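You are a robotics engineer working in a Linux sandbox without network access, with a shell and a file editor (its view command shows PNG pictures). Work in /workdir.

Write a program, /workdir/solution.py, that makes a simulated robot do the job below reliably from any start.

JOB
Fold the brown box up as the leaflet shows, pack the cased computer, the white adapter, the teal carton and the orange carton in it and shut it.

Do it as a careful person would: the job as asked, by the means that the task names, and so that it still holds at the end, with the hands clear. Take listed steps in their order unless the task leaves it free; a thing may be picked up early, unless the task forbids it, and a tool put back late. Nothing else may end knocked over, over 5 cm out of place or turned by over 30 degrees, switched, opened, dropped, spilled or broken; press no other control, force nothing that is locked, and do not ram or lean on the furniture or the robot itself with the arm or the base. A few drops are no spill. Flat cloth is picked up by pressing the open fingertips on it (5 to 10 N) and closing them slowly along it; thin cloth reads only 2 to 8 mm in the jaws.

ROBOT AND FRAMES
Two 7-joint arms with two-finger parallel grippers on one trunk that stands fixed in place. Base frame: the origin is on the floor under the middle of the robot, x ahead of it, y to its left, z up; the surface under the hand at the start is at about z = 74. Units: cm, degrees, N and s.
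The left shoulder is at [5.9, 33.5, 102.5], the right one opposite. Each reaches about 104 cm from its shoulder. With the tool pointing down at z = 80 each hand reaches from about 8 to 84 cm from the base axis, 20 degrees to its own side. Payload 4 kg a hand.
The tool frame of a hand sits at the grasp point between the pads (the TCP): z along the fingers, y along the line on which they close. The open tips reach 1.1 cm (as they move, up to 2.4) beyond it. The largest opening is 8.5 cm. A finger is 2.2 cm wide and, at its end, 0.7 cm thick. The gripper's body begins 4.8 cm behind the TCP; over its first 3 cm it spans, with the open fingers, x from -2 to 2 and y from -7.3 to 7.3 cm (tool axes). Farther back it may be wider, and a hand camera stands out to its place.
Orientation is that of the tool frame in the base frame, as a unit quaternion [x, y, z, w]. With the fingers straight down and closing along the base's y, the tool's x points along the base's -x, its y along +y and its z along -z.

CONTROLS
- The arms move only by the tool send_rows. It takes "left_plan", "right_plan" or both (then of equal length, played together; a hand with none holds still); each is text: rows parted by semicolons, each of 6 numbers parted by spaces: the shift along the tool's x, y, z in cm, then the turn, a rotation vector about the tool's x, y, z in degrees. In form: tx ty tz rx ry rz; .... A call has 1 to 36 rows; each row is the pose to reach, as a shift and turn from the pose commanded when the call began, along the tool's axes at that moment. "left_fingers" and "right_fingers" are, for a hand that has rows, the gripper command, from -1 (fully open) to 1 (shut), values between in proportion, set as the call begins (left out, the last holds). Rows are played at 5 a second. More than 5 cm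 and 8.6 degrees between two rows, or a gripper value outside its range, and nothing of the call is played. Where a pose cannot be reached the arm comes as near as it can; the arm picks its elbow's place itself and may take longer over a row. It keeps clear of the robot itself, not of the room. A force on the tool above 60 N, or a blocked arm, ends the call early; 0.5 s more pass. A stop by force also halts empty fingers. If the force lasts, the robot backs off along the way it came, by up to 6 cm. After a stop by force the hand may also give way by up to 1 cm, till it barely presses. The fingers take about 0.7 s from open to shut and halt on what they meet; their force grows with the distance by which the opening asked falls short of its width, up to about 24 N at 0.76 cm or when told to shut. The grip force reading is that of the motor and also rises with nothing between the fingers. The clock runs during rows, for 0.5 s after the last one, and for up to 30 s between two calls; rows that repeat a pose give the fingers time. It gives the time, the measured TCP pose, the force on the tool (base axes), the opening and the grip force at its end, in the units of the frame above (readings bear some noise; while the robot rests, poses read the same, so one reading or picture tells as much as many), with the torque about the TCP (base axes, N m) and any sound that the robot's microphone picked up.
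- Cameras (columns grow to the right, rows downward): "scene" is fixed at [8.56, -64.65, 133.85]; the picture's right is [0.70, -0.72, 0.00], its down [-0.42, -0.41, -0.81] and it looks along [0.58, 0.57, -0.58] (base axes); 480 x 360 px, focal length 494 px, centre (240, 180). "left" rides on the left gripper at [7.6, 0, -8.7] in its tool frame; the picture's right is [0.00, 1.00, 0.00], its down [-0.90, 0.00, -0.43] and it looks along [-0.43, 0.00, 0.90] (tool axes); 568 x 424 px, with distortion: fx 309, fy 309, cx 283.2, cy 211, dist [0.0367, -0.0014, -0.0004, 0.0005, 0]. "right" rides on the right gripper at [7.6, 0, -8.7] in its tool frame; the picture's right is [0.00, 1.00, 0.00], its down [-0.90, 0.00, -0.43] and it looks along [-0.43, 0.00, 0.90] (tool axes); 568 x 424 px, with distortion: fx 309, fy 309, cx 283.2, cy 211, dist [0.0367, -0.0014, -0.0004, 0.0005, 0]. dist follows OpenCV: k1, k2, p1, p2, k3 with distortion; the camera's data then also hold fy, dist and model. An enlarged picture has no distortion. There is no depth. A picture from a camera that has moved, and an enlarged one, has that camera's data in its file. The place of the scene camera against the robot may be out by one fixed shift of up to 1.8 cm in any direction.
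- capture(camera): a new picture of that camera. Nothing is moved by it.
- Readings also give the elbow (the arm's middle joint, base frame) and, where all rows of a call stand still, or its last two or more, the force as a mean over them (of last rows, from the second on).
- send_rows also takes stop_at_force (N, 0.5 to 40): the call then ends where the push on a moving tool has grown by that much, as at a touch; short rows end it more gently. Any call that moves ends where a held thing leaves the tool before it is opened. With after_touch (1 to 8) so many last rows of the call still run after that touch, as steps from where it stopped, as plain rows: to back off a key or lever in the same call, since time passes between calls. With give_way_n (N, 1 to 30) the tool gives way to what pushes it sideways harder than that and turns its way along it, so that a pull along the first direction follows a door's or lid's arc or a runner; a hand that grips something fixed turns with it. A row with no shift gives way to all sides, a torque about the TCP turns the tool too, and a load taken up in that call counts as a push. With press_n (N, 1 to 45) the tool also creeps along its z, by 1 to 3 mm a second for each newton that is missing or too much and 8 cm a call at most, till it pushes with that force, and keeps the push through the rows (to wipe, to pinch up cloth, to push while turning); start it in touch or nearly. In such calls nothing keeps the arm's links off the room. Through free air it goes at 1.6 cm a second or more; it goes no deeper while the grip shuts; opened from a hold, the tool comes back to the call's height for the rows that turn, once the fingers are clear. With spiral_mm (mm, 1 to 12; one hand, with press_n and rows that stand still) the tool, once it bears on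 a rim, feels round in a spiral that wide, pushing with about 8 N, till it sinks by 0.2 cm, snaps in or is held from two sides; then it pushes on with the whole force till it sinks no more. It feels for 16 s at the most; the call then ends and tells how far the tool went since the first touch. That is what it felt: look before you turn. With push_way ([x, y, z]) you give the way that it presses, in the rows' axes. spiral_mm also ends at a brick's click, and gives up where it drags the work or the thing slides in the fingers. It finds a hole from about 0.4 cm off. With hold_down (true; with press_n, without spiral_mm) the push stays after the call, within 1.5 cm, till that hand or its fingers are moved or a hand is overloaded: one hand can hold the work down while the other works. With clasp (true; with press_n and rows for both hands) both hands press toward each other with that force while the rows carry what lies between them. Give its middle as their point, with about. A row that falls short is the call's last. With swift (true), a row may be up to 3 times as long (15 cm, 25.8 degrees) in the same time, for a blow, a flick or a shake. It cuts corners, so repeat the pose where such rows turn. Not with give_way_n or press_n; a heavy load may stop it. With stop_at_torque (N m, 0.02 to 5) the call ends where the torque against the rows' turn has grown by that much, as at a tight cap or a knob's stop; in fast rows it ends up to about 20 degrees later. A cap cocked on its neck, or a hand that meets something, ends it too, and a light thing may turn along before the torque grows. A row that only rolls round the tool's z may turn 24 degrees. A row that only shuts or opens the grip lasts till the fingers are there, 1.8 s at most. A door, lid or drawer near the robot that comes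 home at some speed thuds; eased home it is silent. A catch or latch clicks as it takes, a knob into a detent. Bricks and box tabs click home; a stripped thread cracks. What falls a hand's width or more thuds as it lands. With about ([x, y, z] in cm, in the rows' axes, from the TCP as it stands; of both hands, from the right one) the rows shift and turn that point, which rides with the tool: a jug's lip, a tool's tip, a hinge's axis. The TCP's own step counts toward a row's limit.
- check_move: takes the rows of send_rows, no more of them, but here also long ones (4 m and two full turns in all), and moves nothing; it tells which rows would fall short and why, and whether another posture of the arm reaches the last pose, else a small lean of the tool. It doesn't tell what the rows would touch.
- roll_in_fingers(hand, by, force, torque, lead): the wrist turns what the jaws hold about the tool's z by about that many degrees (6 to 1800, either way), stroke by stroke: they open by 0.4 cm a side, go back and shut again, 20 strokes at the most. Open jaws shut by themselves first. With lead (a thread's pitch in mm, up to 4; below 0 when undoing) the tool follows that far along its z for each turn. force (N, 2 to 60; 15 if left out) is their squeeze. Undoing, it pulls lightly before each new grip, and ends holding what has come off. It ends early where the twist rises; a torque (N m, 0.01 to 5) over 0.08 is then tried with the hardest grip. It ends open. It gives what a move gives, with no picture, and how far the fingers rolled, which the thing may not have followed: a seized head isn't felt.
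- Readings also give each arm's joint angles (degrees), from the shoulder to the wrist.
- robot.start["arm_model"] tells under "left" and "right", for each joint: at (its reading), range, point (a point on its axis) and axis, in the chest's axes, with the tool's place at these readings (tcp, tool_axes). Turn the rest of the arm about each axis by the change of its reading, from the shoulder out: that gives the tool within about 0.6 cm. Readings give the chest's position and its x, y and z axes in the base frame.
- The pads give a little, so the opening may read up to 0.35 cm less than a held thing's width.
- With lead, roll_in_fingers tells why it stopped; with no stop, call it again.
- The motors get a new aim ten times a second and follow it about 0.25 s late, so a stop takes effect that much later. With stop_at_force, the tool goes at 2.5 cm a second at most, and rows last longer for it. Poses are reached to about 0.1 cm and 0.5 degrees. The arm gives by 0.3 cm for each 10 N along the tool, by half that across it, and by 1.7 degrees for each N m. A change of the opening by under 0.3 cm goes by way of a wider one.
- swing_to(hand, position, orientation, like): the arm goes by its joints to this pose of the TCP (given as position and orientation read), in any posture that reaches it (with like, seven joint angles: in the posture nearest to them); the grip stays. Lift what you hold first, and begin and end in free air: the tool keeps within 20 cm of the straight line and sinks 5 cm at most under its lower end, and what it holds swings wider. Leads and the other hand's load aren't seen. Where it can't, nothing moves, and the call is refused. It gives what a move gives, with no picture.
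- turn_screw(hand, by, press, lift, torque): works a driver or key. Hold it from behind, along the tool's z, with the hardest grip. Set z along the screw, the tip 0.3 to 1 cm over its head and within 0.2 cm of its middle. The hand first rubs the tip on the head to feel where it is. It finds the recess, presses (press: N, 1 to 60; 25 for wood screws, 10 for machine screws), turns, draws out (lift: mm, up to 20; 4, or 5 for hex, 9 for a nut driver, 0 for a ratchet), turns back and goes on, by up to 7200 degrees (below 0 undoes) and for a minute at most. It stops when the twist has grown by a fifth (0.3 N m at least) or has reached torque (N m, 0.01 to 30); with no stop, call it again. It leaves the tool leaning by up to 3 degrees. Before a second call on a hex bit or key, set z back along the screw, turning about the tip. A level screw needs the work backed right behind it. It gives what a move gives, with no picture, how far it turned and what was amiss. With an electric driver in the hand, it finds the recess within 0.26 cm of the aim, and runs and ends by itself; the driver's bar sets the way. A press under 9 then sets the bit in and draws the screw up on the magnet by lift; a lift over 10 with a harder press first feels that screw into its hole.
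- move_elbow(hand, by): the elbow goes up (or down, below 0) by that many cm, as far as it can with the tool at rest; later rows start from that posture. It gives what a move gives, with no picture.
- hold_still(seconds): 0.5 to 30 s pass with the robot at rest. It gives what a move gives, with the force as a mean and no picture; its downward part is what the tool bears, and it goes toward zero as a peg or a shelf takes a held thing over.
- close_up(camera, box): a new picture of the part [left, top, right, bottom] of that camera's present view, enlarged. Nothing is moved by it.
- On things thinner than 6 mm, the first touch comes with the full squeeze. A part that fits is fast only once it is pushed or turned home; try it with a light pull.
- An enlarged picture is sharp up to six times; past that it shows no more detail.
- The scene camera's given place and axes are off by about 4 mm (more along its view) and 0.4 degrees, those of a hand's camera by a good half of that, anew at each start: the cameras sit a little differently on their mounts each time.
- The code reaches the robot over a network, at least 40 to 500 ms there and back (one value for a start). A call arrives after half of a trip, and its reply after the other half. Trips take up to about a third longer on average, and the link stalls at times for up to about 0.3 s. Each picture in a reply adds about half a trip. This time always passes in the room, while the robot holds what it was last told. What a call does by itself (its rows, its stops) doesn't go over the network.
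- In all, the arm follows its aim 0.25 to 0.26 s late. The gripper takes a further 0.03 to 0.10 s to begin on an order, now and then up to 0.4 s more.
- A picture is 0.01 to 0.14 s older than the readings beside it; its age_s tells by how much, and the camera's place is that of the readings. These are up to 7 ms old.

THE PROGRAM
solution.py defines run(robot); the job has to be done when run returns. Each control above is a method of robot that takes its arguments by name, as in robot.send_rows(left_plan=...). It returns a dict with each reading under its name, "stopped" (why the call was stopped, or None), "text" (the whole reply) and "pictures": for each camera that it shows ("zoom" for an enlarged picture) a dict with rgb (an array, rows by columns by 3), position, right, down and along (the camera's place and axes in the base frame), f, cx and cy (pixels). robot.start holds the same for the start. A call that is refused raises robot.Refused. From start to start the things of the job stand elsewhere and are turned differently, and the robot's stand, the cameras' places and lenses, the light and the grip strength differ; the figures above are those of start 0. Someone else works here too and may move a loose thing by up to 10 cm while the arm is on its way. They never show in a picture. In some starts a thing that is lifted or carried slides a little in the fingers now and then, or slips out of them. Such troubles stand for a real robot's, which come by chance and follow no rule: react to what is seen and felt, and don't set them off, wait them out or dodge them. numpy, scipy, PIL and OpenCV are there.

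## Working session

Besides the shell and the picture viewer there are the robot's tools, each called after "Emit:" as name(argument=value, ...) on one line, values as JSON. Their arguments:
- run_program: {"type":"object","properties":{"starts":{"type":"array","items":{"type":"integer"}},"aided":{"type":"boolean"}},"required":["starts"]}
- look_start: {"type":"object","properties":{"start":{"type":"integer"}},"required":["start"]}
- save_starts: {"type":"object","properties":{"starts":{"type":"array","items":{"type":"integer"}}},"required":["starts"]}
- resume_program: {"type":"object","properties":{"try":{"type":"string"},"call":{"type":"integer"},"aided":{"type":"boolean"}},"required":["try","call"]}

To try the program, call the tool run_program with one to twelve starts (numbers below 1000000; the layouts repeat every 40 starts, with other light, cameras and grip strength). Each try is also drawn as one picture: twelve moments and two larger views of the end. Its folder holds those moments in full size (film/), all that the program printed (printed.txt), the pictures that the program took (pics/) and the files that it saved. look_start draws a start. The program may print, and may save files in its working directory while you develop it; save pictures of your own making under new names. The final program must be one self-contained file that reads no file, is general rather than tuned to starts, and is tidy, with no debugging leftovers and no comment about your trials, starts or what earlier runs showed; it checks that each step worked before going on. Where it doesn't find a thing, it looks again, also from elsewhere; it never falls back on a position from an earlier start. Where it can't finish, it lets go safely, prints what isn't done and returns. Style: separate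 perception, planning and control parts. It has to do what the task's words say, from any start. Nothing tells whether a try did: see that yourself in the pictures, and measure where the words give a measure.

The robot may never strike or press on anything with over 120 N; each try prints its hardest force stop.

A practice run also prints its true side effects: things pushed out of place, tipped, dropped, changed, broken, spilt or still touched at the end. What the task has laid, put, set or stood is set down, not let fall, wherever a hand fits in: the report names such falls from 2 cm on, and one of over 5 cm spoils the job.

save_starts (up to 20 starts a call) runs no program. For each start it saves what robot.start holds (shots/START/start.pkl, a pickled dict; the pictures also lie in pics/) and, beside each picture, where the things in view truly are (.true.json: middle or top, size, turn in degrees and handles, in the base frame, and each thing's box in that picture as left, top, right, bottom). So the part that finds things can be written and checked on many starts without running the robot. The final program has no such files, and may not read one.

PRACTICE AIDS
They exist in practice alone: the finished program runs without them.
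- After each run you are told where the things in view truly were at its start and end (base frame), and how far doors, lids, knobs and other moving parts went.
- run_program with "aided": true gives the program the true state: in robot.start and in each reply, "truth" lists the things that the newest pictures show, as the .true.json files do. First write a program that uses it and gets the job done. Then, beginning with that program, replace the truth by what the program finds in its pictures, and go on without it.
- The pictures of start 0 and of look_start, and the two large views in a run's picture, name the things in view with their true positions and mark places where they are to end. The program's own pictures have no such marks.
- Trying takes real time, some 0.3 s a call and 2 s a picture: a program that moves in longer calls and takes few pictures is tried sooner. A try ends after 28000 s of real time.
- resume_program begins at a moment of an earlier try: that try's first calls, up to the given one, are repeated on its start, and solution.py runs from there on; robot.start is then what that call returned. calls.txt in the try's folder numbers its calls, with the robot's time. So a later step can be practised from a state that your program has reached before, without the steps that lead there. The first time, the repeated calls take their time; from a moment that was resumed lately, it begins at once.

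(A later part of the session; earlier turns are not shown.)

Emit:
run_program(starts=[249,221,226,230,234,238,242,246,251,255])

```text
start 249: the program ran to its end; ended at 1076 s after 490 calls; force stops 0; side effects: none; picture: runs/087_start249/film.png
truly, at the start (base frame, cm): brown box middle [55.4, -25.4, 74.1], turned 146.0 degrees; cased computer middle [68.4, 3.2, 75.3], turned 153.0 degrees; brown box inside top [55.3, -25.5, 74.3], turned 146.0 degrees; white adapter middle [58.4, 0.9, 75.2], turned 131.0 degrees; teal carton middle [81.2, 9.0, 75.2], turned 11.0 degrees; orange carton middle [63.1, 15.2, 75.1], turned -98.0 degrees; brown box right back ear middle [40.4, -26.8, 74.1], turned to 0.0 degrees (shut 90.0, open 0.0); brown box back wall middle [50.2, -33.3, 74.1], turned to -0.0 degrees (shut 90.0, open 0.0); brown box right side middle [45.6, -18.9, 74.1], turned to 0.0 degrees (shut 90.0, open 0.0); brown box right lid wing middle [36.1, -35.1, 74.1], turned to 0.0 degrees (shut 90.0, open 0.0); brown box lid middle [45.2, -40.8, 74.1], turned to -0.0 degrees (shut 90.0, open 0.0); brown box left back ear middle [59.9, -39.7, 74.1], turned to 0.0 degrees (shut 90.0, open 0.0); brown box front wall middle [60.6, -17.5, 74.1], turned to -0.0 degrees (shut 90.0, open 0.0); brown box right front ear middle [51.0, -10.9, 74.1], turned to 0.0 degrees (shut 90.0, open 0.0); brown box left side middle [65.2, -31.9, 74.1], turned to 0.0 degrees (shut 90.0, open 0.0); brown box left lid wing middle [54.0, -46.9, 74.1], turned to 0.0 degrees (shut 90.0, open 0.0)
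truly, at the end (base frame, cm): brown box middle [50.0, -7.2, 74.1], turned -180.0 degrees; cased computer middle [53.7, -9.2, 75.6], turned -180.0 degrees; brown box inside top [50.1, -7.4, 74.3], turned -180.0 degrees; white adapter middle [45.3, -10.2, 75.5], turned -180.0 degrees; teal carton middle [45.9, -4.3, 75.5], turned 1.0 degrees; orange carton middle [53.8, -3.7, 75.4], turned 0.0 degrees; brown box back wall middle [50.1, -14.7, 76.2], turned to 87.1 degrees (shut 90.0, open 0.0); brown box wall top middle [50.0, -0.1, 78.3], turned to 82.7 degrees (shut 90.0, open 0.0); brown box right back ear middle [42.8, -14.4, 76.2], turned to 89.6 degrees (shut 90.0, open 0.0); brown box left back ear middle [57.4, -14.3, 76.2], turned to 89.6 degrees (shut 90.0, open 0.0); brown box lid middle [50.1, -7.9, 78.0], turned to 95.0 degrees (shut 90.0, open 0.0); brown box front wall middle [50.0, 0.2, 76.2], turned to 89.3 degrees (shut 90.0, open 0.0); brown box inner wall middle [50.0, -0.5, 76.3], turned to 96.2 degrees (shut 90.0, open 0.0); brown box right lid wing middle [40.8, -7.8, 76.4], turned to 89.2 degrees (shut 90.0, open 0.0); brown box left lid wing middle [59.1, -7.7, 76.4], turned to 96.8 degrees (shut 90.0, open 0.0); brown box right side middle [40.4, -7.3, 76.2], turned to 89.5 degrees (shut 90.0, open 0.0)
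truly, parts that move: brown box right back ear turns from 90 (shut) to 0 (open) degrees: 0 at the start, -4.6 to 152.7 on the way, 89.6 at the end; brown box back wall turns from 90 (shut) to 0 (open) degrees: -0 at the start, -0.8 to 90.6 on the way, 87.1 at the end; brown box right side turns from 90 (shut) to 0 (open) degrees: 0 at the start, 0 to 136.6 on the way, 89.5 at the end; brown box right lid wing turns from 90 (shut) to 0 (open) degrees: 0 at the start, 0 to 164.7 on the way, 89.2 at the end; brown box lid turns from 90 (shut) to 0 (open) degrees: -0 at the start, -4.5 to 95 on the way, 95 at the end; brown box left back ear turns from 90 (shut) to 0 (open) degrees: 0 at the start, -0.1 to 151.4 on the way, 89.6 at the end; brown box front wall turns from 90 (shut) to 0 (open) degrees: -0 at the start, -0 to 91.7 on the way, 89.3 at the end; brown box right front ear turns from 90 (shut) to 0 (open) degrees: 0 at the start, -4.6 to 152.9 on the way, 89.5 at the end
The box is folded, packed and shut.

start 221: the program ran to its end; ended at 930 s after 461 calls; force stops 0; side effects: none; picture: runs/087_start221/film.png
truly, at the start (base frame, cm): brown box middle [52.3, -10.4, 74.1], turned 168.0 degrees; cased computer middle [49.6, 30.7, 75.3], turned -4.0 degrees; brown box inside top [52.3, -10.5, 74.3], turned 168.0 degrees; white adapter middle [54.8, 16.5, 75.2], turned 161.0 degrees; teal carton middle [60.4, 25.7, 75.2], turned 11.0 degrees; orange carton middle [41.0, 15.1, 75.1], turned -75.0 degrees; brown box front wall middle [54.3, -1.1, 74.1], turned to -0.0 degrees (shut 90.0, open 0.0); brown box back wall middle [50.3, -19.6, 74.1], turned to -0.0 degrees (shut 90.0, open 0.0); brown box left side middle [63.7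, -12.9, 74.1], turned to 0.0 degrees (shut 90.0, open 0.0); brown box wall top middle [54.9, 1.2, 74.1], turned to -0.0 degrees (shut 90.0, open 0.0); brown box right side middle [40.9, -7.9, 74.1], turned to 0.0 degrees (shut 90.0, open 0.0); brown box inner wall middle [55.4, 3.5, 74.1], turned to 0.0 degrees (shut 90.0, open 0.0); brown box left front ear middle [65.8, -3.5, 74.1], turned to 0.0 degrees (shut 90.0, open 0.0); brown box left back ear middle [61.7, -22.1, 74.1], turned to 0.0 degrees (shut 90.0, open 0.0); brown box right front ear middle [43.0, 1.6, 74.1], turned to 0.0 degrees (shut 90.0, open 0.0); brown box right back ear middle [38.9, -17.0, 74.1], turned to 0.0 degrees (shut 90.0, open 0.0)
truly, at the end (base frame, cm): brown box middle [54.4, -5.7, 74.1], turned -179.0 degrees; cased computer middle [57.9, -7.6, 75.6], turned 1.0 degrees; brown box inside top [54.4, -5.9, 74.3], turned -179.0 degrees; white adapter middle [50.0, -8.8, 75.5], turned -180.0 degrees; teal carton middle [50.3, -3.0, 75.5], turned 1.0 degrees; orange carton middle [58.5, -2.4, 75.4], turned 1.0 degrees; brown box wall top middle [54.3, 1.4, 78.3], turned to 81.5 degrees (shut 90.0, open 0.0); brown box back wall middle [54.5, -13.2, 76.2], turned to 87.1 degrees (shut 90.0, open 0.0); brown box right back ear middle [47.2, -12.9, 76.2], turned to 89.6 degrees (shut 90.0, open 0.0); brown box left back ear middle [61.8, -12.7, 76.2], turned to 89.6 degrees (shut 90.0, open 0.0); brown box lid middle [54.4, -6.4, 78.0], turned to 94.5 degrees (shut 90.0, open 0.0); brown box front wall middle [54.3, 1.7, 76.2], turned to 89.3 degrees (shut 90.0, open 0.0); brown box inner wall middle [54.3, 1.0, 76.3], turned to 97.4 degrees (shut 90.0, open 0.0); brown box lid flap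 middle [54.3, 0.6, 76.2], turned to 85.0 degrees (shut 90.0, open 0.0); brown box right lid wing middle [45.2, -6.3, 76.5], turned to 89.6 degrees (shut 90.0, open 0.0); brown box left lid wing middle [63.5, -6.0, 76.5], turned to 93.3 degrees (shut 90.0, open 0.0)
truly, parts that move: brown box front wall turns from 90 (shut) to 0 (open) degrees: -0 at the start, -0.1 to 91.7 on the way, 89.3 at the end; brown box back wall turns from 90 (shut) to 0 (open) degrees: -0 at the start, -0.7 to 90.6 on the way, 87.1 at the end; brown box left side turns from 90 (shut) to 0 (open) degrees: 0 at the start, 0 to 134.2 on the way, 89.4 at the end; brown box wall top turns from 90 (shut) to 0 (open) degrees: -0 at the start, -0.2 to 98.8 on the way, 81.5 at the end; brown box right side turns from 90 (shut) to 0 (open) degrees: 0 at the start, 0 to 130.7 on the way, 89.4 at the end; brown box inner wall turns from 90 (shut) to 0 (open) degrees: 0 at the start, -1.2 to 109.2 on the way, 97.4 at the end; brown box left front ear turns from 90 (shut) to 0 (open) degrees: 0 at the start, -0.2 to 157.9 on the way, 89.5 at the end; brown box left back ear turns from 90 (shut) to 0 (open) degrees: 0 at the start, -0.2 to 156 on the way, 89.6 at the end
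The box is folded, packed and shut.

start 226: the program ran to its end; ended at 935 s after 457 calls; force stops 0; side effects: none; picture: runs/087_start226/film.png
truly, at the start (base frame, cm): brown box middle [62.5, -21.0, 74.1], turned -180.0 degrees; cased computer middle [57.5, 14.0, 75.3], turned 41.0 degrees; brown box inside top [62.5, -21.1, 74.3], turned -180.0 degrees; white adapter middle [52.6, 3.7, 75.2], turned -139.0 degrees; teal carton middle [75.1, 16.8, 75.2], turned -74.0 degrees; orange carton middle [44.2, 12.7, 75.1], turned -18.0 degrees; brown box right side middle [50.8, -21.0, 74.1], turned to 0.0 degrees (shut 90.0, open 0.0); brown box right front ear middle [50.8, -11.4, 74.1], turned to 0.0 degrees (shut 90.0, open 0.0); brown box right back ear middle [50.8, -30.4, 74.1], turned to 0.0 degrees (shut 90.0, open 0.0); brown box front wall middle [62.5, -11.5, 74.1], turned to -0.0 degrees (shut 90.0, open 0.0); brown box wall top middle [62.4, -9.1, 74.1], turned to -0.0 degrees (shut 90.0, open 0.0); brown box inner wall middle [62.4, -6.8, 74.1], turned to 0.0 degrees (shut 90.0, open 0.0); brown box back wall middle [62.5, -30.5, 74.1], turned to -0.0 degrees (shut 90.0, open 0.0); brown box right lid wing middle [51.8, -39.7, 74.1], turned to 0.0 degrees (shut 90.0, open 0.0); brown box left side middle [74.2, -20.9, 74.1], turned to 0.0 degrees (shut 90.0, open 0.0); brown box left front ear middle [74.2, -11.3, 74.1], turned to 0.0 degrees (shut 90.0, open 0.0)
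truly, at the end (base frame, cm): brown box middle [54.3, -5.2, 74.1], turned -180.0 degrees; cased computer middle [57.6, -6.9, 75.6], turned 0.0 degrees; brown box inside top [54.3, -5.4, 74.3], turned -180.0 degrees; white adapter middle [49.6, -8.1, 75.5], turned -179.0 degrees; teal carton middle [49.8, -2.3, 75.5], turned -180.0 degrees; orange carton middle [58.2, -1.8, 75.4], turned 0.0 degrees; brown box back wall middle [54.3, -12.7, 76.2], turned to 87.0 degrees (shut 90.0, open 0.0); brown box wall top middle [54.3, 1.9, 78.3], turned to 81.2 degrees (shut 90.0, open 0.0); brown box left back ear middle [61.7, -12.2, 76.2], turned to 89.5 degrees (shut 90.0, open 0.0); brown box right back ear middle [47.0, -12.3, 76.2], turned to 89.3 degrees (shut 90.0, open 0.0); brown box lid middle [54.3, -5.9, 78.0], turned to 95.0 degrees (shut 90.0, open 0.0); brown box front wall middle [54.3, 2.2, 76.2], turned to 89.3 degrees (shut 90.0, open 0.0); brown box inner wall middle [54.3, 1.5, 76.3], turned to 97.7 degrees (shut 90.0, open 0.0); brown box left lid wing middle [63.5, -5.6, 76.4], turned to 91.6 degrees (shut 90.0, open 0.0); brown box right lid wing middle [45.1, -5.7, 76.4], turned to 90.0 degrees (shut 90.0, open 0.0); brown box left side middle [64.0, -5.1, 76.2], turned to 89.5 degrees (shut 90.0, open 0.0)
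truly, parts that move: brown box right side turns from 90 (shut) to 0 (open) degrees: 0 at the start, 0 to 134 on the way, 89.5 at the end; brown box right front ear turns from 90 (shut) to 0 (open) degrees: 0 at the start, 0 to 149.5 on the way, 89.5 at the end; brown box right back ear turns from 90 (shut) to 0 (open) degrees: 0 at the start, -0.1 to 152 on the way, 89.3 at the end; brown box front wall turns from 90 (shut) to 0 (open) degrees: -0 at the start, -0 to 91.5 on the way, 89.3 at the end; brown box wall top turns from 90 (shut) to 0 (open) degrees: -0 at the start, -0.2 to 96.4 on the way, 81.2 at the end; brown box inner wall turns from 90 (shut) to 0 (open) degrees: 0 at the start, 0 to 108.2 on the way, 97.7 at the end; brown box back wall turns from 90 (shut) to 0 (open) degrees: -0 at the start, -0.9 to 90.6 on the way, 87 at the end; brown box right lid wing turns from 90 (shut) to 0 (open) degrees: 0 at the start, 0 to 163.4 on the way, 90 at the end
The box is folded, packed and shut.

start 230: the program ran to its end; ended at 1022 s after 494 calls; force stops 0; side effects: none; picture: runs/087_start230/film.png
truly, at the start (base frame, cm): brown box middle [54.9, -13.9, 74.1], turned -176.0 degrees; cased computer middle [60.4, 7.1, 75.3], turned -12.0 degrees; brown box inside top [55.0, -14.1, 74.3], turned -176.0 degrees; white adapter middle [59.6, 16.1, 75.2], turned 57.0 degrees; teal carton middle [79.5, 1.1, 75.2], turned 141.0 degrees; orange carton middle [48.6, 10.0, 75.1], turned -89.0 degrees; white spacer middle [63.2, 42.0, 75.1], turned -90.0 degrees; brown box back wall middle [55.7, -23.3, 74.1], turned to -0.0 degrees (shut 90.0, open 0.0); copper heat sink middle [54.7, 46.5, 74.7], turned -100.0 degrees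; brown box right back ear middle [44.0, -24.2, 74.1], turned to 0.0 degrees (shut 90.0, open 0.0); brown box right side middle [43.3, -14.8, 74.1], turned to 0.0 degrees (shut 90.0, open 0.0); white spacer middle [63.2, 46.6, 75.1], turned -87.0 degrees; brown box lid middle [56.4, -32.3, 74.1], turned to 0.0 degrees (shut 90.0, open 0.0); brown box right lid wing middle [45.7, -33.4, 74.1], turned to 0.0 degrees (shut 90.0, open 0.0); brown box front wall middle [54.2, -4.4, 74.1], turned to -0.0 degrees (shut 90.0, open 0.0); brown box right front ear middle [42.5, -5.2, 74.1], turned to 0.0 degrees (shut 90.0, open 0.0)
truly, at the end (base frame, cm): brown box middle [49.8, -7.8, 74.1], turned -180.0 degrees; cased computer middle [53.4, -9.6, 75.6], turned 0.0 degrees; brown box inside top [49.8, -8.0, 74.3], turned -180.0 degrees; white adapter middle [45.1, -10.8, 75.5], turned 1.0 degrees; teal carton middle [45.8, -5.1, 75.5], turned -179.0 degrees; orange carton middle [53.5, -4.2, 75.4], turned 0.0 degrees; brown box back wall middle [49.9, -15.3, 76.2], turned to 87.1 degrees (shut 90.0, open 0.0); brown box wall top middle [49.8, -0.7, 78.3], turned to 81.4 degrees (shut 90.0, open 0.0); brown box right back ear middle [42.5, -15.0, 76.2], turned to 89.3 degrees (shut 90.0, open 0.0); brown box lid middle [49.8, -8.5, 78.0], turned to 95.0 degrees (shut 90.0, open 0.0); brown box left back ear middle [57.2, -14.8, 76.2], turned to 89.5 degrees (shut 90.0, open 0.0); brown box front wall middle [49.8, -0.4, 76.2], turned to 89.3 degrees (shut 90.0, open 0.0); brown box inner wall middle [49.8, -1.1, 76.3], turned to 97.5 degrees (shut 90.0, open 0.0); brown box lid flap middle [49.8, -1.5, 76.1], turned to 84.5 degrees (shut 90.0, open 0.0); brown box right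 lid wing middle [40.6, -8.4, 76.4], turned to 89.8 degrees (shut 90.0, open 0.0); brown box left lid wing middle [58.9, -8.2, 76.5], turned to 96.1 degrees (shut 90.0, open 0.0)
truly, parts that move: brown box back wall turns from 90 (shut) to 0 (open) degrees: -0 at the start, -1.1 to 90.6 on the way, 87.1 at the end; brown box right back ear turns from 90 (shut) to 0 (open) degrees: 0 at the start, -4.4 to 152.3 on the way, 89.3 at the end; brown box right side turns from 90 (shut) to 0 (open) degrees: 0 at the start, 0 to 136.4 on the way, 89.5 at the end; brown box lid turns from 90 (shut) to 0 (open) degrees: 0 at the start, -7.6 to 95 on the way, 95 at the end; brown box right lid wing turns from 90 (shut) to 0 (open) degrees: 0 at the start, 0 to 164 on the way, 89.8 at the end; brown box front wall turns from 90 (shut) to 0 (open) degrees: -0 at the start, -0 to 91.7 on the way, 89.3 at the end; brown box right front ear turns from 90 (shut) to 0 (open) degrees: 0 at the start, -4.4 to 150.3 on the way, 89.5 at the end; brown box left back ear turns from 90 (shut) to 0 (open) degrees: 0 at the start, -0.6 to 151.9 on the way, 89.5 at the end
The box is folded, packed and shut.

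start 234: the program ran to its end; ended at 1083 s after 509 calls; force stops 0; side effects: none; picture: runs/087_start234/film.png
truly, at the start (base frame, cm): brown box middle [55.2, -11.9, 74.1], turned -151.0 degrees; cased computer middle [49.5, 12.3, 75.3], turned 106.0 degrees; brown box inside top [55.3, -12.0, 74.3], turned -151.0 degrees; white adapter middle [59.3, 19.5, 75.2], turned 69.0 degrees; teal carton middle [58.0, 30.8, 75.2], turned -41.0 degrees; orange carton middle [47.1, 25.3, 75.1], turned 115.0 degrees; brown box right side middle [45.0, -17.5, 74.1], turned to 0.0 degrees (shut 90.0, open 0.0); brown box right back ear middle [49.5, -25.8, 74.1], turned to 0.0 degrees (shut 90.0, open 0.0); brown box back wall middle [59.8, -20.2, 74.1], turned to -0.0 degrees (shut 90.0, open 0.0); brown box right front ear middle [40.4, -9.1, 74.1], turned to 0.0 degrees (shut 90.0, open 0.0); brown box front wall middle [50.7, -3.6, 74.1], turned to -0.0 degrees (shut 90.0, open 0.0); brown box right lid wing middle [54.8, -33.5, 74.1], turned to 0.0 degrees (shut 90.0, open 0.0); brown box lid middle [64.1, -28.1, 74.1], turned to 0.0 degrees (shut 90.0, open 0.0); brown box wall top middle [49.5, -1.5, 74.1], turned to -0.0 degrees (shut 90.0, open 0.0); brown box left side middle [65.5, -6.3, 74.1], turned to 0.0 degrees (shut 90.0, open 0.0); brown box inner wall middle [48.4, 0.6, 74.1], turned to 0.0 degrees (shut 90.0, open 0.0)
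truly, at the end (base frame, cm): brown box middle [50.0, -7.1, 74.1], turned -179.0 degrees; cased computer middle [53.6, -8.9, 75.6], turned 1.0 degrees; brown box inside top [50.0, -7.3, 74.3], turned -179.0 degrees; white adapter middle [45.2, -10.1, 75.5], turned 1.0 degrees; teal carton middle [46.1, -4.2, 75.5], turned 1.0 degrees; orange carton middle [54.0, -3.5, 75.4], turned -179.0 degrees; brown box wall top middle [49.9, 0.0, 78.3], turned to 81.5 degrees (shut 90.0, open 0.0); brown box back wall middle [50.1, -14.6, 76.2], turned to 87.1 degrees (shut 90.0, open 0.0); brown box right back ear middle [42.8, -14.3, 76.2], turned to 89.5 degrees (shut 90.0, open 0.0); brown box left back ear middle [57.4, -14.1, 76.2], turned to 89.6 degrees (shut 90.0, open 0.0); brown box lid middle [50.0, -7.8, 78.0], turned to 95.0 degrees (shut 90.0, open 0.0); brown box front wall middle [49.9, 0.3, 76.2], turned to 89.3 degrees (shut 90.0, open 0.0); brown box inner wall middle [49.9, -0.4, 76.3], turned to 97.4 degrees (shut 90.0, open 0.0); brown box right lid wing middle [40.8, -7.8, 76.4], turned to 89.5 degrees (shut 90.0, open 0.0); brown box left lid wing middle [59.2, -7.4, 76.4], turned to 90.3 degrees (shut 90.0, open 0.0); brown box right side middle [40.3, -7.3, 76.2], turned to 89.5 degrees (shut 90.0, open 0.0)
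truly, parts that move: brown box right side turns from 90 (shut) to 0 (open) degrees: 0 at the start, 0 to 135.5 on the way, 89.5 at the end; brown box right back ear turns from 90 (shut) to 0 (open) degrees: 0 at the start, -2.4 to 151.2 on the way, 89.5 at the end; brown box back wall turns from 90 (shut) to 0 (open) degrees: -0 at the start, -0.7 to 90.6 on the way, 87.1 at the end; brown box right front ear turns from 90 (shut) to 0 (open) degrees: 0 at the start, -2.4 to 149.7 on the way, 89.5 at the end; brown box front wall turns from 90 (shut) to 0 (open) degrees: -0 at the start, -0 to 91.6 on the way, 89.3 at the end; brown box right lid wing turns from 90 (shut) to 0 (open) degrees: 0 at the start, -0.5 to 157 on the way, 89.5 at the end; brown box lid turns from 90 (shut) to 0 (open) degrees: 0 at the start, -10 to 95 on the way, 95 at the end; brown box wall top turns from 90 (shut) to 0 (open) degrees: -0 at the start, -0.2 to 97.8 on the way, 81.5 at the end
The box is folded, packed and shut.

start 238: the program ran to its end; ended at 1055 s after 508 calls; force stops 0; side effects: none; picture: runs/087_start238/film.png
truly, at the start (base frame, cm): brown box middle [64.1, -21.9, 74.1], turned 162.0 degrees; cased computer middle [74.1, -2.3, 75.3], turned -23.0 degrees; brown box inside top [64.0, -22.0, 74.3], turned 162.0 degrees; white adapter middle [52.0, 0.6, 75.2], turned -24.0 degrees; teal carton middle [62.4, 8.5, 75.2], turned 10.0 degrees; orange carton middle [74.1, 9.4, 75.1], turned 151.0 degrees; brown box right back ear middle [50.0, -27.1, 74.1], turned to 0.0 degrees (shut 90.0, open 0.0); brown box right side middle [53.0, -18.2, 74.1], turned to 0.0 degrees (shut 90.0, open 0.0); brown box right lid wing middle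 [48.0, -36.2, 74.1], turned to 0.0 degrees (shut 90.0, open 0.0); brown box back wall middle [61.1, -30.9, 74.1], turned to -0.0 degrees (shut 90.0, open 0.0); brown box right front ear middle [56.0, -9.0, 74.1], turned to 0.0 degrees (shut 90.0, open 0.0); brown box lid middle [58.3, -39.4, 74.1], turned to 0.0 degrees (shut 90.0, open 0.0); brown box front wall middle [67.1, -12.9, 74.1], turned to -0.0 degrees (shut 90.0, open 0.0); brown box wall top middle [67.8, -10.6, 74.1], turned to -0.0 degrees (shut 90.0, open 0.0); brown box inner wall middle [68.6, -8.4, 74.1], turned to 0.0 degrees (shut 90.0, open 0.0); brown box left back ear middle [72.2, -34.5, 74.1], turned to 0.0 degrees (shut 90.0, open 0.0)
truly, at the end (base frame, cm): brown box middle [49.8, -7.2, 74.1], turned -180.0 degrees; cased computer middle [53.7, -9.1, 75.6], turned 0.0 degrees; brown box inside top [49.8, -7.4, 74.3], turned -180.0 degrees; white adapter middle [45.0, -10.1, 75.5], turned 0.0 degrees; teal carton middle [45.6, -4.3, 75.5], turned 0.0 degrees; orange carton middle [54.2, -4.2, 75.4], turned -180.0 degrees; brown box back wall middle [49.8, -14.7, 76.2], turned to 87.1 degrees (shut 90.0, open 0.0); brown box wall top middle [49.8, -0.1, 78.3], turned to 83.7 degrees (shut 90.0, open 0.0); brown box left back ear middle [57.1, -14.3, 76.2], turned to 89.5 degrees (shut 90.0, open 0.0); brown box right back ear middle [42.4, -14.3, 76.2], turned to 89.5 degrees (shut 90.0, open 0.0); brown box lid middle [49.8, -7.9, 78.0], turned to 95.1 degrees (shut 90.0, open 0.0); brown box front wall middle [49.8, 0.2, 76.2], turned to 89.3 degrees (shut 90.0, open 0.0); brown box inner wall middle [49.8, -0.5, 76.3], turned to 95.3 degrees (shut 90.0, open 0.0); brown box left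 lid wing middle [58.8, -7.7, 76.4], turned to 95.0 degrees (shut 90.0, open 0.0); brown box right lid wing middle [40.5, -7.7, 76.4], turned to 89.3 degrees (shut 90.0, open 0.0); brown box left side middle [59.4, -7.2, 76.2], turned to 89.5 degrees (shut 90.0, open 0.0)
truly, parts that move: brown box right back ear turns from 90 (shut) to 0 (open) degrees: 0 at the start, -2.1 to 147.8 on the way, 89.5 at the end; brown box right side turns from 90 (shut) to 0 (open) degrees: 0 at the start, -0.1 to 135.4 on the way, 89.5 at the end; brown box right lid wing turns from 90 (shut) to 0 (open) degrees: 0 at the start, -0.6 to 166.9 on the way, 89.3 at the end; brown box back wall turns from 90 (shut) to 0 (open) degrees: -0 at the start, -0.7 to 90.6 on the way, 87.1 at the end; brown box right front ear turns from 90 (shut) to 0 (open) degrees: 0 at the start, -2.2 to 146.2 on the way, 89.5 at the end; brown box lid turns from 90 (shut) to 0 (open) degrees: 0 at the start, -6.4 to 95.1 on the way, 95.1 at the end; brown box front wall turns from 90 (shut) to 0 (open) degrees: -0 at the start, -0 to 91.6 on the way, 89.3 at the end; brown box wall top turns from 90 (shut) to 0 (open) degrees: -0 at the start, -0.2 to 98.8 on the way, 83.7 at the end
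The box is folded, packed and shut.

start 242: the program ran to its end; ended at 1035 s after 485 calls; force stops 0; side effects: none; picture: runs/087_start242/film.png
truly, at the start (base frame, cm): brown box middle [62.9, -23.7, 74.1], turned 176.0 degrees; cased computer middle [73.2, 3.7, 75.3], turned -69.0 degrees; brown box inside top [62.9, -23.8, 74.3], turned 176.0 degrees; white adapter middle [57.9, -3.9, 75.2], turned -171.0 degrees; teal carton middle [76.5, 16.8, 75.2], turned -173.0 degrees; orange carton middle [62.9, 13.8, 75.1], turned -83.0 degrees; brown box right side middle [51.3, -22.8, 74.1], turned to 0.0 degrees (shut 90.0, open 0.0); brown box right front ear middle [52.0, -13.2, 74.1], turned to 0.0 degrees (shut 90.0, open 0.0); brown box right back ear middle [50.6, -32.2, 74.1], turned to 0.0 degrees (shut 90.0, open 0.0); brown box front wall middle [63.6, -14.2, 74.1], turned to -0.0 degrees (shut 90.0, open 0.0); brown box wall top middle [63.8, -11.8, 74.1], turned to -0.0 degrees (shut 90.0, open 0.0); brown box back wall middle [62.3, -33.1, 74.1], turned to -0.0 degrees (shut 90.0, open 0.0); brown box inner wall middle [64.0, -9.5, 74.1], turned to 0.0 degrees (shut 90.0, open 0.0); brown box right lid wing middle [50.9, -41.5, 74.1], turned to 0.0 degrees (shut 90.0, open 0.0); brown box lid middle [61.6, -42.0, 74.1], turned to 0.0 degrees (shut 90.0, open 0.0); brown box left side middle [74.6, -24.5, 74.1], turned to 0.0 degrees (shut 90.0, open 0.0)
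truly, at the end (base frame, cm): brown box middle [54.8, -5.3, 74.1], turned -180.0 degrees; cased computer middle [58.9, -7.3, 75.6], turned 180.0 degrees; brown box inside top [54.8, -5.5, 74.3], turned -180.0 degrees; white adapter middle [50.1, -8.2, 75.5], turned -180.0 degrees; teal carton middle [50.9, -2.5, 75.5], turned 180.0 degrees; orange carton middle [59.0, -2.3, 75.4], turned 0.0 degrees; brown box back wall middle [54.8, -12.8, 76.2], turned to 87.1 degrees (shut 90.0, open 0.0); brown box wall top middle [54.8, 1.8, 78.3], turned to 82.0 degrees (shut 90.0, open 0.0); brown box left back ear middle [62.2, -12.4, 76.2], turned to 89.6 degrees (shut 90.0, open 0.0); brown box lid middle [54.8, -6.0, 78.0], turned to 94.8 degrees (shut 90.0, open 0.0); brown box right back ear middle [47.5, -12.5, 76.2], turned to 89.5 degrees (shut 90.0, open 0.0); brown box front wall middle [54.8, 2.1, 76.2], turned to 89.3 degrees (shut 90.0, open 0.0); brown box inner wall middle [54.8, 1.4, 76.3], turned to 96.9 degrees (shut 90.0, open 0.0); brown box left lid wing middle [63.9, -5.8, 76.5], turned to 92.9 degrees (shut 90.0, open 0.0); brown box right lid wing middle [45.6, -5.8, 76.5], turned to 89.5 degrees (shut 90.0, open 0.0); brown box left side middle [64.5, -5.3, 76.2], turned to 89.4 degrees (shut 90.0, open 0.0)
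truly, parts that move: brown box right side turns from 90 (shut) to 0 (open) degrees: 0 at the start, 0 to 135.9 on the way, 89.4 at the end; brown box right front ear turns from 90 (shut) to 0 (open) degrees: 0 at the start, -3.2 to 147 on the way, 89.5 at the end; brown box right back ear turns from 90 (shut) to 0 (open) degrees: 0 at the start, -3.2 to 148.2 on the way, 89.5 at the end; brown box front wall turns from 90 (shut) to 0 (open) degrees: -0 at the start, -0.1 to 91.7 on the way, 89.3 at the end; brown box wall top turns from 90 (shut) to 0 (open) degrees: -0 at the start, -0.2 to 97.5 on the way, 82 at the end; brown box back wall turns from 90 (shut) to 0 (open) degrees: -0 at the start, -1.2 to 90.6 on the way, 87.1 at the end; brown box inner wall turns from 90 (shut) to 0 (open) degrees: 0 at the start, -1.3 to 108.3 on the way, 96.9 at the end; brown box right lid wing turns from 90 (shut) to 0 (open) degrees: 0 at the start, -1.7 to 164.9 on the way, 89.5 at the end
The box is folded, packed and shut.

start 246: the program ran to its end; ended at 949 s after 474 calls; force stops 0; side effects: none; picture: runs/087_start246/film.png
truly, at the start (base frame, cm): brown box middle [61.7, -20.5, 74.1], turned -169.0 degrees; cased computer middle [71.5, 4.5, 75.3], turned 152.0 degrees; brown box inside top [61.7, -20.6, 74.3], turned -169.0 degrees; white adapter middle [58.4, 6.7, 75.2], turned -101.0 degrees; teal carton middle [82.8, 7.5, 75.2], turned -160.0 degrees; orange carton middle [56.3, 16.3, 75.1], turned -44.0 degrees; brown box right front ear middle [48.3, -13.3, 74.1], turned to 0.0 degrees (shut 90.0, open 0.0); brown box right side middle [50.2, -22.8, 74.1], turned to 0.0 degrees (shut 90.0, open 0.0); brown box front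 wall middle [59.8, -11.2, 74.1], turned to -0.0 degrees (shut 90.0, open 0.0); brown box wall top middle [59.4, -8.8, 74.1], turned to -0.0 degrees (shut 90.0, open 0.0); brown box right back ear middle [52.1, -32.0, 74.1], turned to 0.0 degrees (shut 90.0, open 0.0); brown box inner wall middle [58.9, -6.5, 74.1], turned to 0.0 degrees (shut 90.0, open 0.0); brown box back wall middle [63.6, -29.8, 74.1], turned to -0.0 degrees (shut 90.0, open 0.0); brown box right lid wing middle [54.9, -40.9, 74.1], turned to 0.0 degrees (shut 90.0, open 0.0); brown box left front ear middle [71.3, -8.7, 74.1], turned to 0.0 degrees (shut 90.0, open 0.0); brown box left side middle [73.2, -18.2, 74.1], turned to 0.0 degrees (shut 90.0, open 0.0)
truly, at the end (base frame, cm): brown box middle [54.6, -5.6, 74.1], turned -180.0 degrees; cased computer middle [58.4, -7.6, 75.6], turned -179.0 degrees; brown box inside top [54.6, -5.8, 74.3], turned -180.0 degrees; white adapter middle [49.9, -8.4, 75.5], turned -180.0 degrees; teal carton middle [50.5, -2.7, 75.5], turned -180.0 degrees; orange carton middle [58.5, -2.2, 75.4], turned 1.0 degrees; brown box back wall middle [54.7, -13.1, 76.2], turned to 87.0 degrees (shut 90.0, open 0.0); brown box wall top middle [54.6, 1.5, 78.3], turned to 80.7 degrees (shut 90.0, open 0.0); brown box right back ear middle [47.3, -12.8, 76.2], turned to 89.6 degrees (shut 90.0, open 0.0); brown box left back ear middle [62.0, -12.7, 76.2], turned to 89.5 degrees (shut 90.0, open 0.0); brown box lid middle [54.6, -6.3, 78.0], turned to 94.6 degrees (shut 90.0, open 0.0); brown box front wall middle [54.6, 1.8, 76.2], turned to 89.3 degrees (shut 90.0, open 0.0); brown box inner wall middle [54.6, 1.1, 76.3], turned to 98.1 degrees (shut 90.0, open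 0.0); brown box lid flap middle [54.6, 0.6, 76.2], turned to 84.9 degrees (shut 90.0, open 0.0); brown box right lid wing middle [45.4, -6.1, 76.5], turned to 89.6 degrees (shut 90.0, open 0.0); brown box left lid wing middle [63.7, -6.1, 76.5], turned to 95.0 degrees (shut 90.0, open 0.0)
truly, parts that move: brown box right front ear turns from 90 (shut) to 0 (open) degrees: 0 at the start, -3 to 152.3 on the way, 89.5 at the end; brown box right side turns from 90 (shut) to 0 (open) degrees: 0 at the start, -0.7 to 135.8 on the way, 89.4 at the end; brown box front wall turns from 90 (shut) to 0 (open) degrees: -0 at the start, -0.1 to 91.5 on the way, 89.3 at the end; brown box wall top turns from 90 (shut) to 0 (open) degrees: -0 at the start, -0.2 to 97.5 on the way, 80.7 at the end; brown box right back ear turns from 90 (shut) to 0 (open) degrees: 0 at the start, -2.9 to 150.3 on the way, 89.6 at the end; brown box inner wall turns from 90 (shut) to 0 (open) degrees: 0 at the start, 0 to 108.2 on the way, 98.1 at the end; brown box back wall turns from 90 (shut) to 0 (open) degrees: -0 at the start, -0.8 to 90.6 on the way, 87 at the end; brown box right lid wing turns from 90 (shut) to 0 (open) degrees: 0 at the start, 0 to 168.4 on the way, 89.6 at the end
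The box is folded, packed and shut.

start 251: the program ran to its end; ended at 969 s after 451 calls; force stops 0; side effects: none; picture: runs/087_start251/film.png
truly, at the start (base frame, cm): brown box middle [55.3, -17.2, 74.1], turned 174.0 degrees; cased computer middle [43.0, 9.2, 75.3], turned 68.0 degrees; brown box inside top [55.3, -17.4, 74.3], turned 174.0 degrees; white adapter middle [58.7, 18.8, 75.2], turned -29.0 degrees; teal carton middle [43.0, 20.7, 75.2], turned -31.0 degrees; orange carton middle [55.3, 5.0, 75.1], turned -87.0 degrees; brown box right side middle [43.6, -16.0, 74.1], turned to 0.0 degrees (shut 90.0, open 0.0); brown box back wall middle [54.3, -26.6, 74.1], turned to -0.0 degrees (shut 90.0, open 0.0); brown box front wall middle [56.3, -7.8, 74.1], turned to -0.0 degrees (shut 90.0, open 0.0); brown box right back ear middle [42.7, -25.4, 74.1], turned to 0.0 degrees (shut 90.0, open 0.0); brown box right front ear middle [44.6, -6.4, 74.1], turned to 0.0 degrees (shut 90.0, open 0.0); brown box wall top middle [56.5, -5.4, 74.1], turned to -0.0 degrees (shut 90.0, open 0.0); brown box left side middle [66.9, -18.4, 74.1], turned to 0.0 degrees (shut 90.0, open 0.0); brown box inner wall middle [56.7, -3.1, 74.1], turned to 0.0 degrees (shut 90.0, open 0.0); brown box left back ear middle [65.9, -27.8, 74.1], turned to 0.0 degrees (shut 90.0, open 0.0); brown box lid middle [53.4, -35.5, 74.1], turned to 0.0 degrees (shut 90.0, open 0.0)
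truly, at the end (base frame, cm): brown box middle [54.6, -6.1, 74.1], turned -180.0 degrees; cased computer middle [58.3, -8.4, 75.6], turned 1.0 degrees; brown box inside top [54.6, -6.3, 74.3], turned -180.0 degrees; white adapter middle [49.7, -9.5, 75.5], turned 1.0 degrees; teal carton middle [50.2, -3.7, 75.5], turned 1.0 degrees; orange carton middle [58.5, -2.8, 75.4], turned 1.0 degrees; brown box back wall middle [54.7, -13.6, 76.2], turned to 87.1 degrees (shut 90.0, open 0.0); brown box wall top middle [54.6, 1.0, 78.3], turned to 81.6 degrees (shut 90.0, open 0.0); brown box right back ear middle [47.3, -13.3, 76.2], turned to 89.5 degrees (shut 90.0, open 0.0); brown box lid middle [54.6, -6.8, 78.0], turned to 95.1 degrees (shut 90.0, open 0.0); brown box left back ear middle [62.0, -13.1, 76.2], turned to 89.4 degrees (shut 90.0, open 0.0); brown box front wall middle [54.5, 1.3, 76.2], turned to 89.3 degrees (shut 90.0, open 0.0); brown box inner wall middle [54.6, 0.6, 76.3], turned to 97.3 degrees (shut 90.0, open 0.0); brown box right lid wing middle [45.4, -6.7, 76.4], turned to 89.7 degrees (shut 90.0, open 0.0); brown box left lid wing middle [63.7, -6.5, 76.4], turned to 94.2 degrees (shut 90.0, open 0.0); brown box right side middle [44.9, -6.2, 76.2], turned to 89.5 degrees (shut 90.0, open 0.0)
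truly, parts that move: brown box right side turns from 90 (shut) to 0 (open) degrees: 0 at the start, 0 to 134.5 on the way, 89.5 at the end; brown box back wall turns from 90 (shut) to 0 (open) degrees: -0 at the start, -1 to 90.6 on the way, 87.1 at the end; brown box front wall turns from 90 (shut) to 0 (open) degrees: -0 at the start, -0 to 91.9 on the way, 89.3 at the end; brown box right back ear turns from 90 (shut) to 0 (open) degrees: 0 at the start, -0.6 to 148.4 on the way, 89.5 at the end; brown box right front ear turns from 90 (shut) to 0 (open) degrees: 0 at the start, -0.6 to 155.8 on the way, 89.5 at the end; brown box wall top turns from 90 (shut) to 0 (open) degrees: -0 at the start, -0.3 to 98.2 on the way, 81.6 at the end; brown box left side turns from 90 (shut) to 0 (open) degrees: 0 at the start, 0 to 131.7 on the way, 88.5 at the end; brown box inner wall turns from 90 (shut) to 0 (open) degrees: 0 at the start, 0 to 107.7 on the way, 97.3 at the end
The box is folded, packed and shut.

start 255: the program ran to its end; ended at 1038 s after 480 calls; force stops 0; side effects: none; picture: runs/087_start255/film.png
truly, at the start (base frame, cm): brown box middle [54.1, -8.3, 74.1], turned -168.0 degrees; cased computer middle [71.6, 13.2, 75.3], turned -172.0 degrees; brown box inside top [54.2, -8.4, 74.3], turned -168.0 degrees; white adapter middle [51.7, 17.9, 75.2], turned 101.0 degrees; teal carton middle [81.4, 24.4, 75.2], turned -120.0 degrees; orange carton middle [70.0, 26.2, 75.1], turned 15.0 degrees; brown box right side middle [42.7, -10.7, 74.1], turned to 0.0 degrees (shut 90.0, open 0.0); brown box right back ear middle [44.7, -19.9, 74.1], turned to 0.0 degrees (shut 90.0, open 0.0); brown box right front ear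 middle [40.7, -1.3, 74.1], turned to 0.0 degrees (shut 90.0, open 0.0); white spacer middle [63.2, 57.0, 75.1], turned -90.0 degrees; brown box back wall middle [56.1, -17.5, 74.1], turned to -0.0 degrees (shut 90.0, open 0.0); brown box front wall middle [52.1, 1.0, 74.1], turned to -0.0 degrees (shut 90.0, open 0.0); copper heat sink middle [54.7, 61.5, 74.7], turned -100.0 degrees; brown box wall top middle [51.6, 3.3, 74.1], turned to -0.0 degrees (shut 90.0, open 0.0); brown box inner wall middle [51.2, 5.6, 74.1], turned to 0.0 degrees (shut 90.0, open 0.0); white spacer middle [63.2, 61.6, 75.1], turned -87.0 degrees
truly, at the end (base frame, cm): brown box middle [50.0, -7.4, 74.1], turned -180.0 degrees; cased computer middle [53.7, -9.7, 75.6], turned -180.0 degrees; brown box inside top [50.0, -7.6, 74.3], turned -180.0 degrees; white adapter middle [45.4, -10.7, 75.5], turned 1.0 degrees; teal carton middle [45.9, -4.9, 75.5], turned 180.0 degrees; orange carton middle [53.8, -4.5, 75.4], turned 1.0 degrees; brown box back wall middle [50.1, -14.9, 76.2], turned to 87.0 degrees (shut 90.0, open 0.0); brown box wall top middle [50.0, -0.3, 78.3], turned to 81.5 degrees (shut 90.0, open 0.0); brown box right back ear middle [42.7, -14.5, 76.2], turned to 89.3 degrees (shut 90.0, open 0.0); brown box left back ear middle [57.4, -14.5, 76.2], turned to 89.4 degrees (shut 90.0, open 0.0); brown box lid middle [50.0, -8.1, 78.0], turned to 94.6 degrees (shut 90.0, open 0.0); brown box front wall middle [50.0, 0.0, 76.2], turned to 89.3 degrees (shut 90.0, open 0.0); brown box inner wall middle [50.0, -0.7, 76.3], turned to 97.4 degrees (shut 90.0, open 0.0); brown box left lid wing middle [59.1, -7.8, 76.5], turned to 93.4 degrees (shut 90.0, open 0.0); brown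 box right lid wing middle [40.8, -7.9, 76.5], turned to 90.3 degrees (shut 90.0, open 0.0); brown box right side middle [40.4, -7.5, 76.2], turned to 89.4 degrees (shut 90.0, open 0.0)
truly, parts that move: brown box right side turns from 90 (shut) to 0 (open) degrees: 0 at the start, 0 to 137.3 on the way, 89.4 at the end; brown box right back ear turns from 90 (shut) to 0 (open) degrees: 0 at the start, -6.1 to 152.4 on the way, 89.3 at the end; brown box right front ear turns from 90 (shut) to 0 (open) degrees: 0 at the start, -6.1 to 160 on the way, 89.5 at the end; brown box back wall turns from 90 (shut) to 0 (open) degrees: -0 at the start, -0.8 to 90.6 on the way, 87 at the end; brown box front wall turns from 90 (shut) to 0 (open) degrees: -0 at the start, -0 to 91.9 on the way, 89.3 at the end; brown box wall top turns from 90 (shut) to 0 (open) degrees: -0 at the start, -0.3 to 98.7 on the way, 81.5 at the end; brown box inner wall turns from 90 (shut) to 0 (open) degrees: 0 at the start, 0 to 109.8 on the way, 97.4 at the end; brown box right lid wing turns from 90 (shut) to 0 (open) degrees: 0 at the start, 0 to 170 on the way, 90.3 at the end
The box is folded, packed and shut.
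```

```bash
cd /workdir && md5sum solution.py dev/solution_087.py && python3 -m py_compile solution.py && ls runs | grep '^087' && ls runs/087_start249 && for d in runs/087_start*; do echo "== $d"; cat $d/printed.txt | tail -5; echo "calls: $(wc -l < $d/calls.txt)  right captures: $(grep -c "capture.*right" $d/calls.txt)"; done
```

```text
3439cca05f115e7c0bc8f7ac6b2b7c7c  solution.py
3439cca05f115e7c0bc8f7ac6b2b7c7c  dev/solution_087.py
087_start221
087_start226
087_start230
087_start234
087_start238
087_start242
087_start246
087_start249
087_start251
087_start255
calls.txt
film
film.png
pics
printed.txt
solution.py
== runs/087_start221
The box is folded, packed and shut.
calls: 461  right captures: 0
== runs/087_start226
The box is folded, packed and shut.
calls: 457  right captures: 0
== runs/087_start230
The box is folded, packed and shut.
calls: 494  right captures: 0
== runs/087_start234
The box is folded, packed and shut.
calls: 509  right captures: 0
== runs/087_start238
The box is folded, packed and shut.
calls: 508  right captures: 0
== runs/087_start242
The box is folded, packed and shut.
calls: 485  right captures: 0
== runs/087_start246
The box is folded, packed and shut.
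calls: 474  right captures: 0
== runs/087_start249
The box is folded, packed and shut.
calls: 490  right captures: 0
== runs/087_start251
The box is folded, packed and shut.
calls: 451  right captures: 0
== runs/087_start255
The box is folded, packed and shut.
calls: 480  right captures: 0
```

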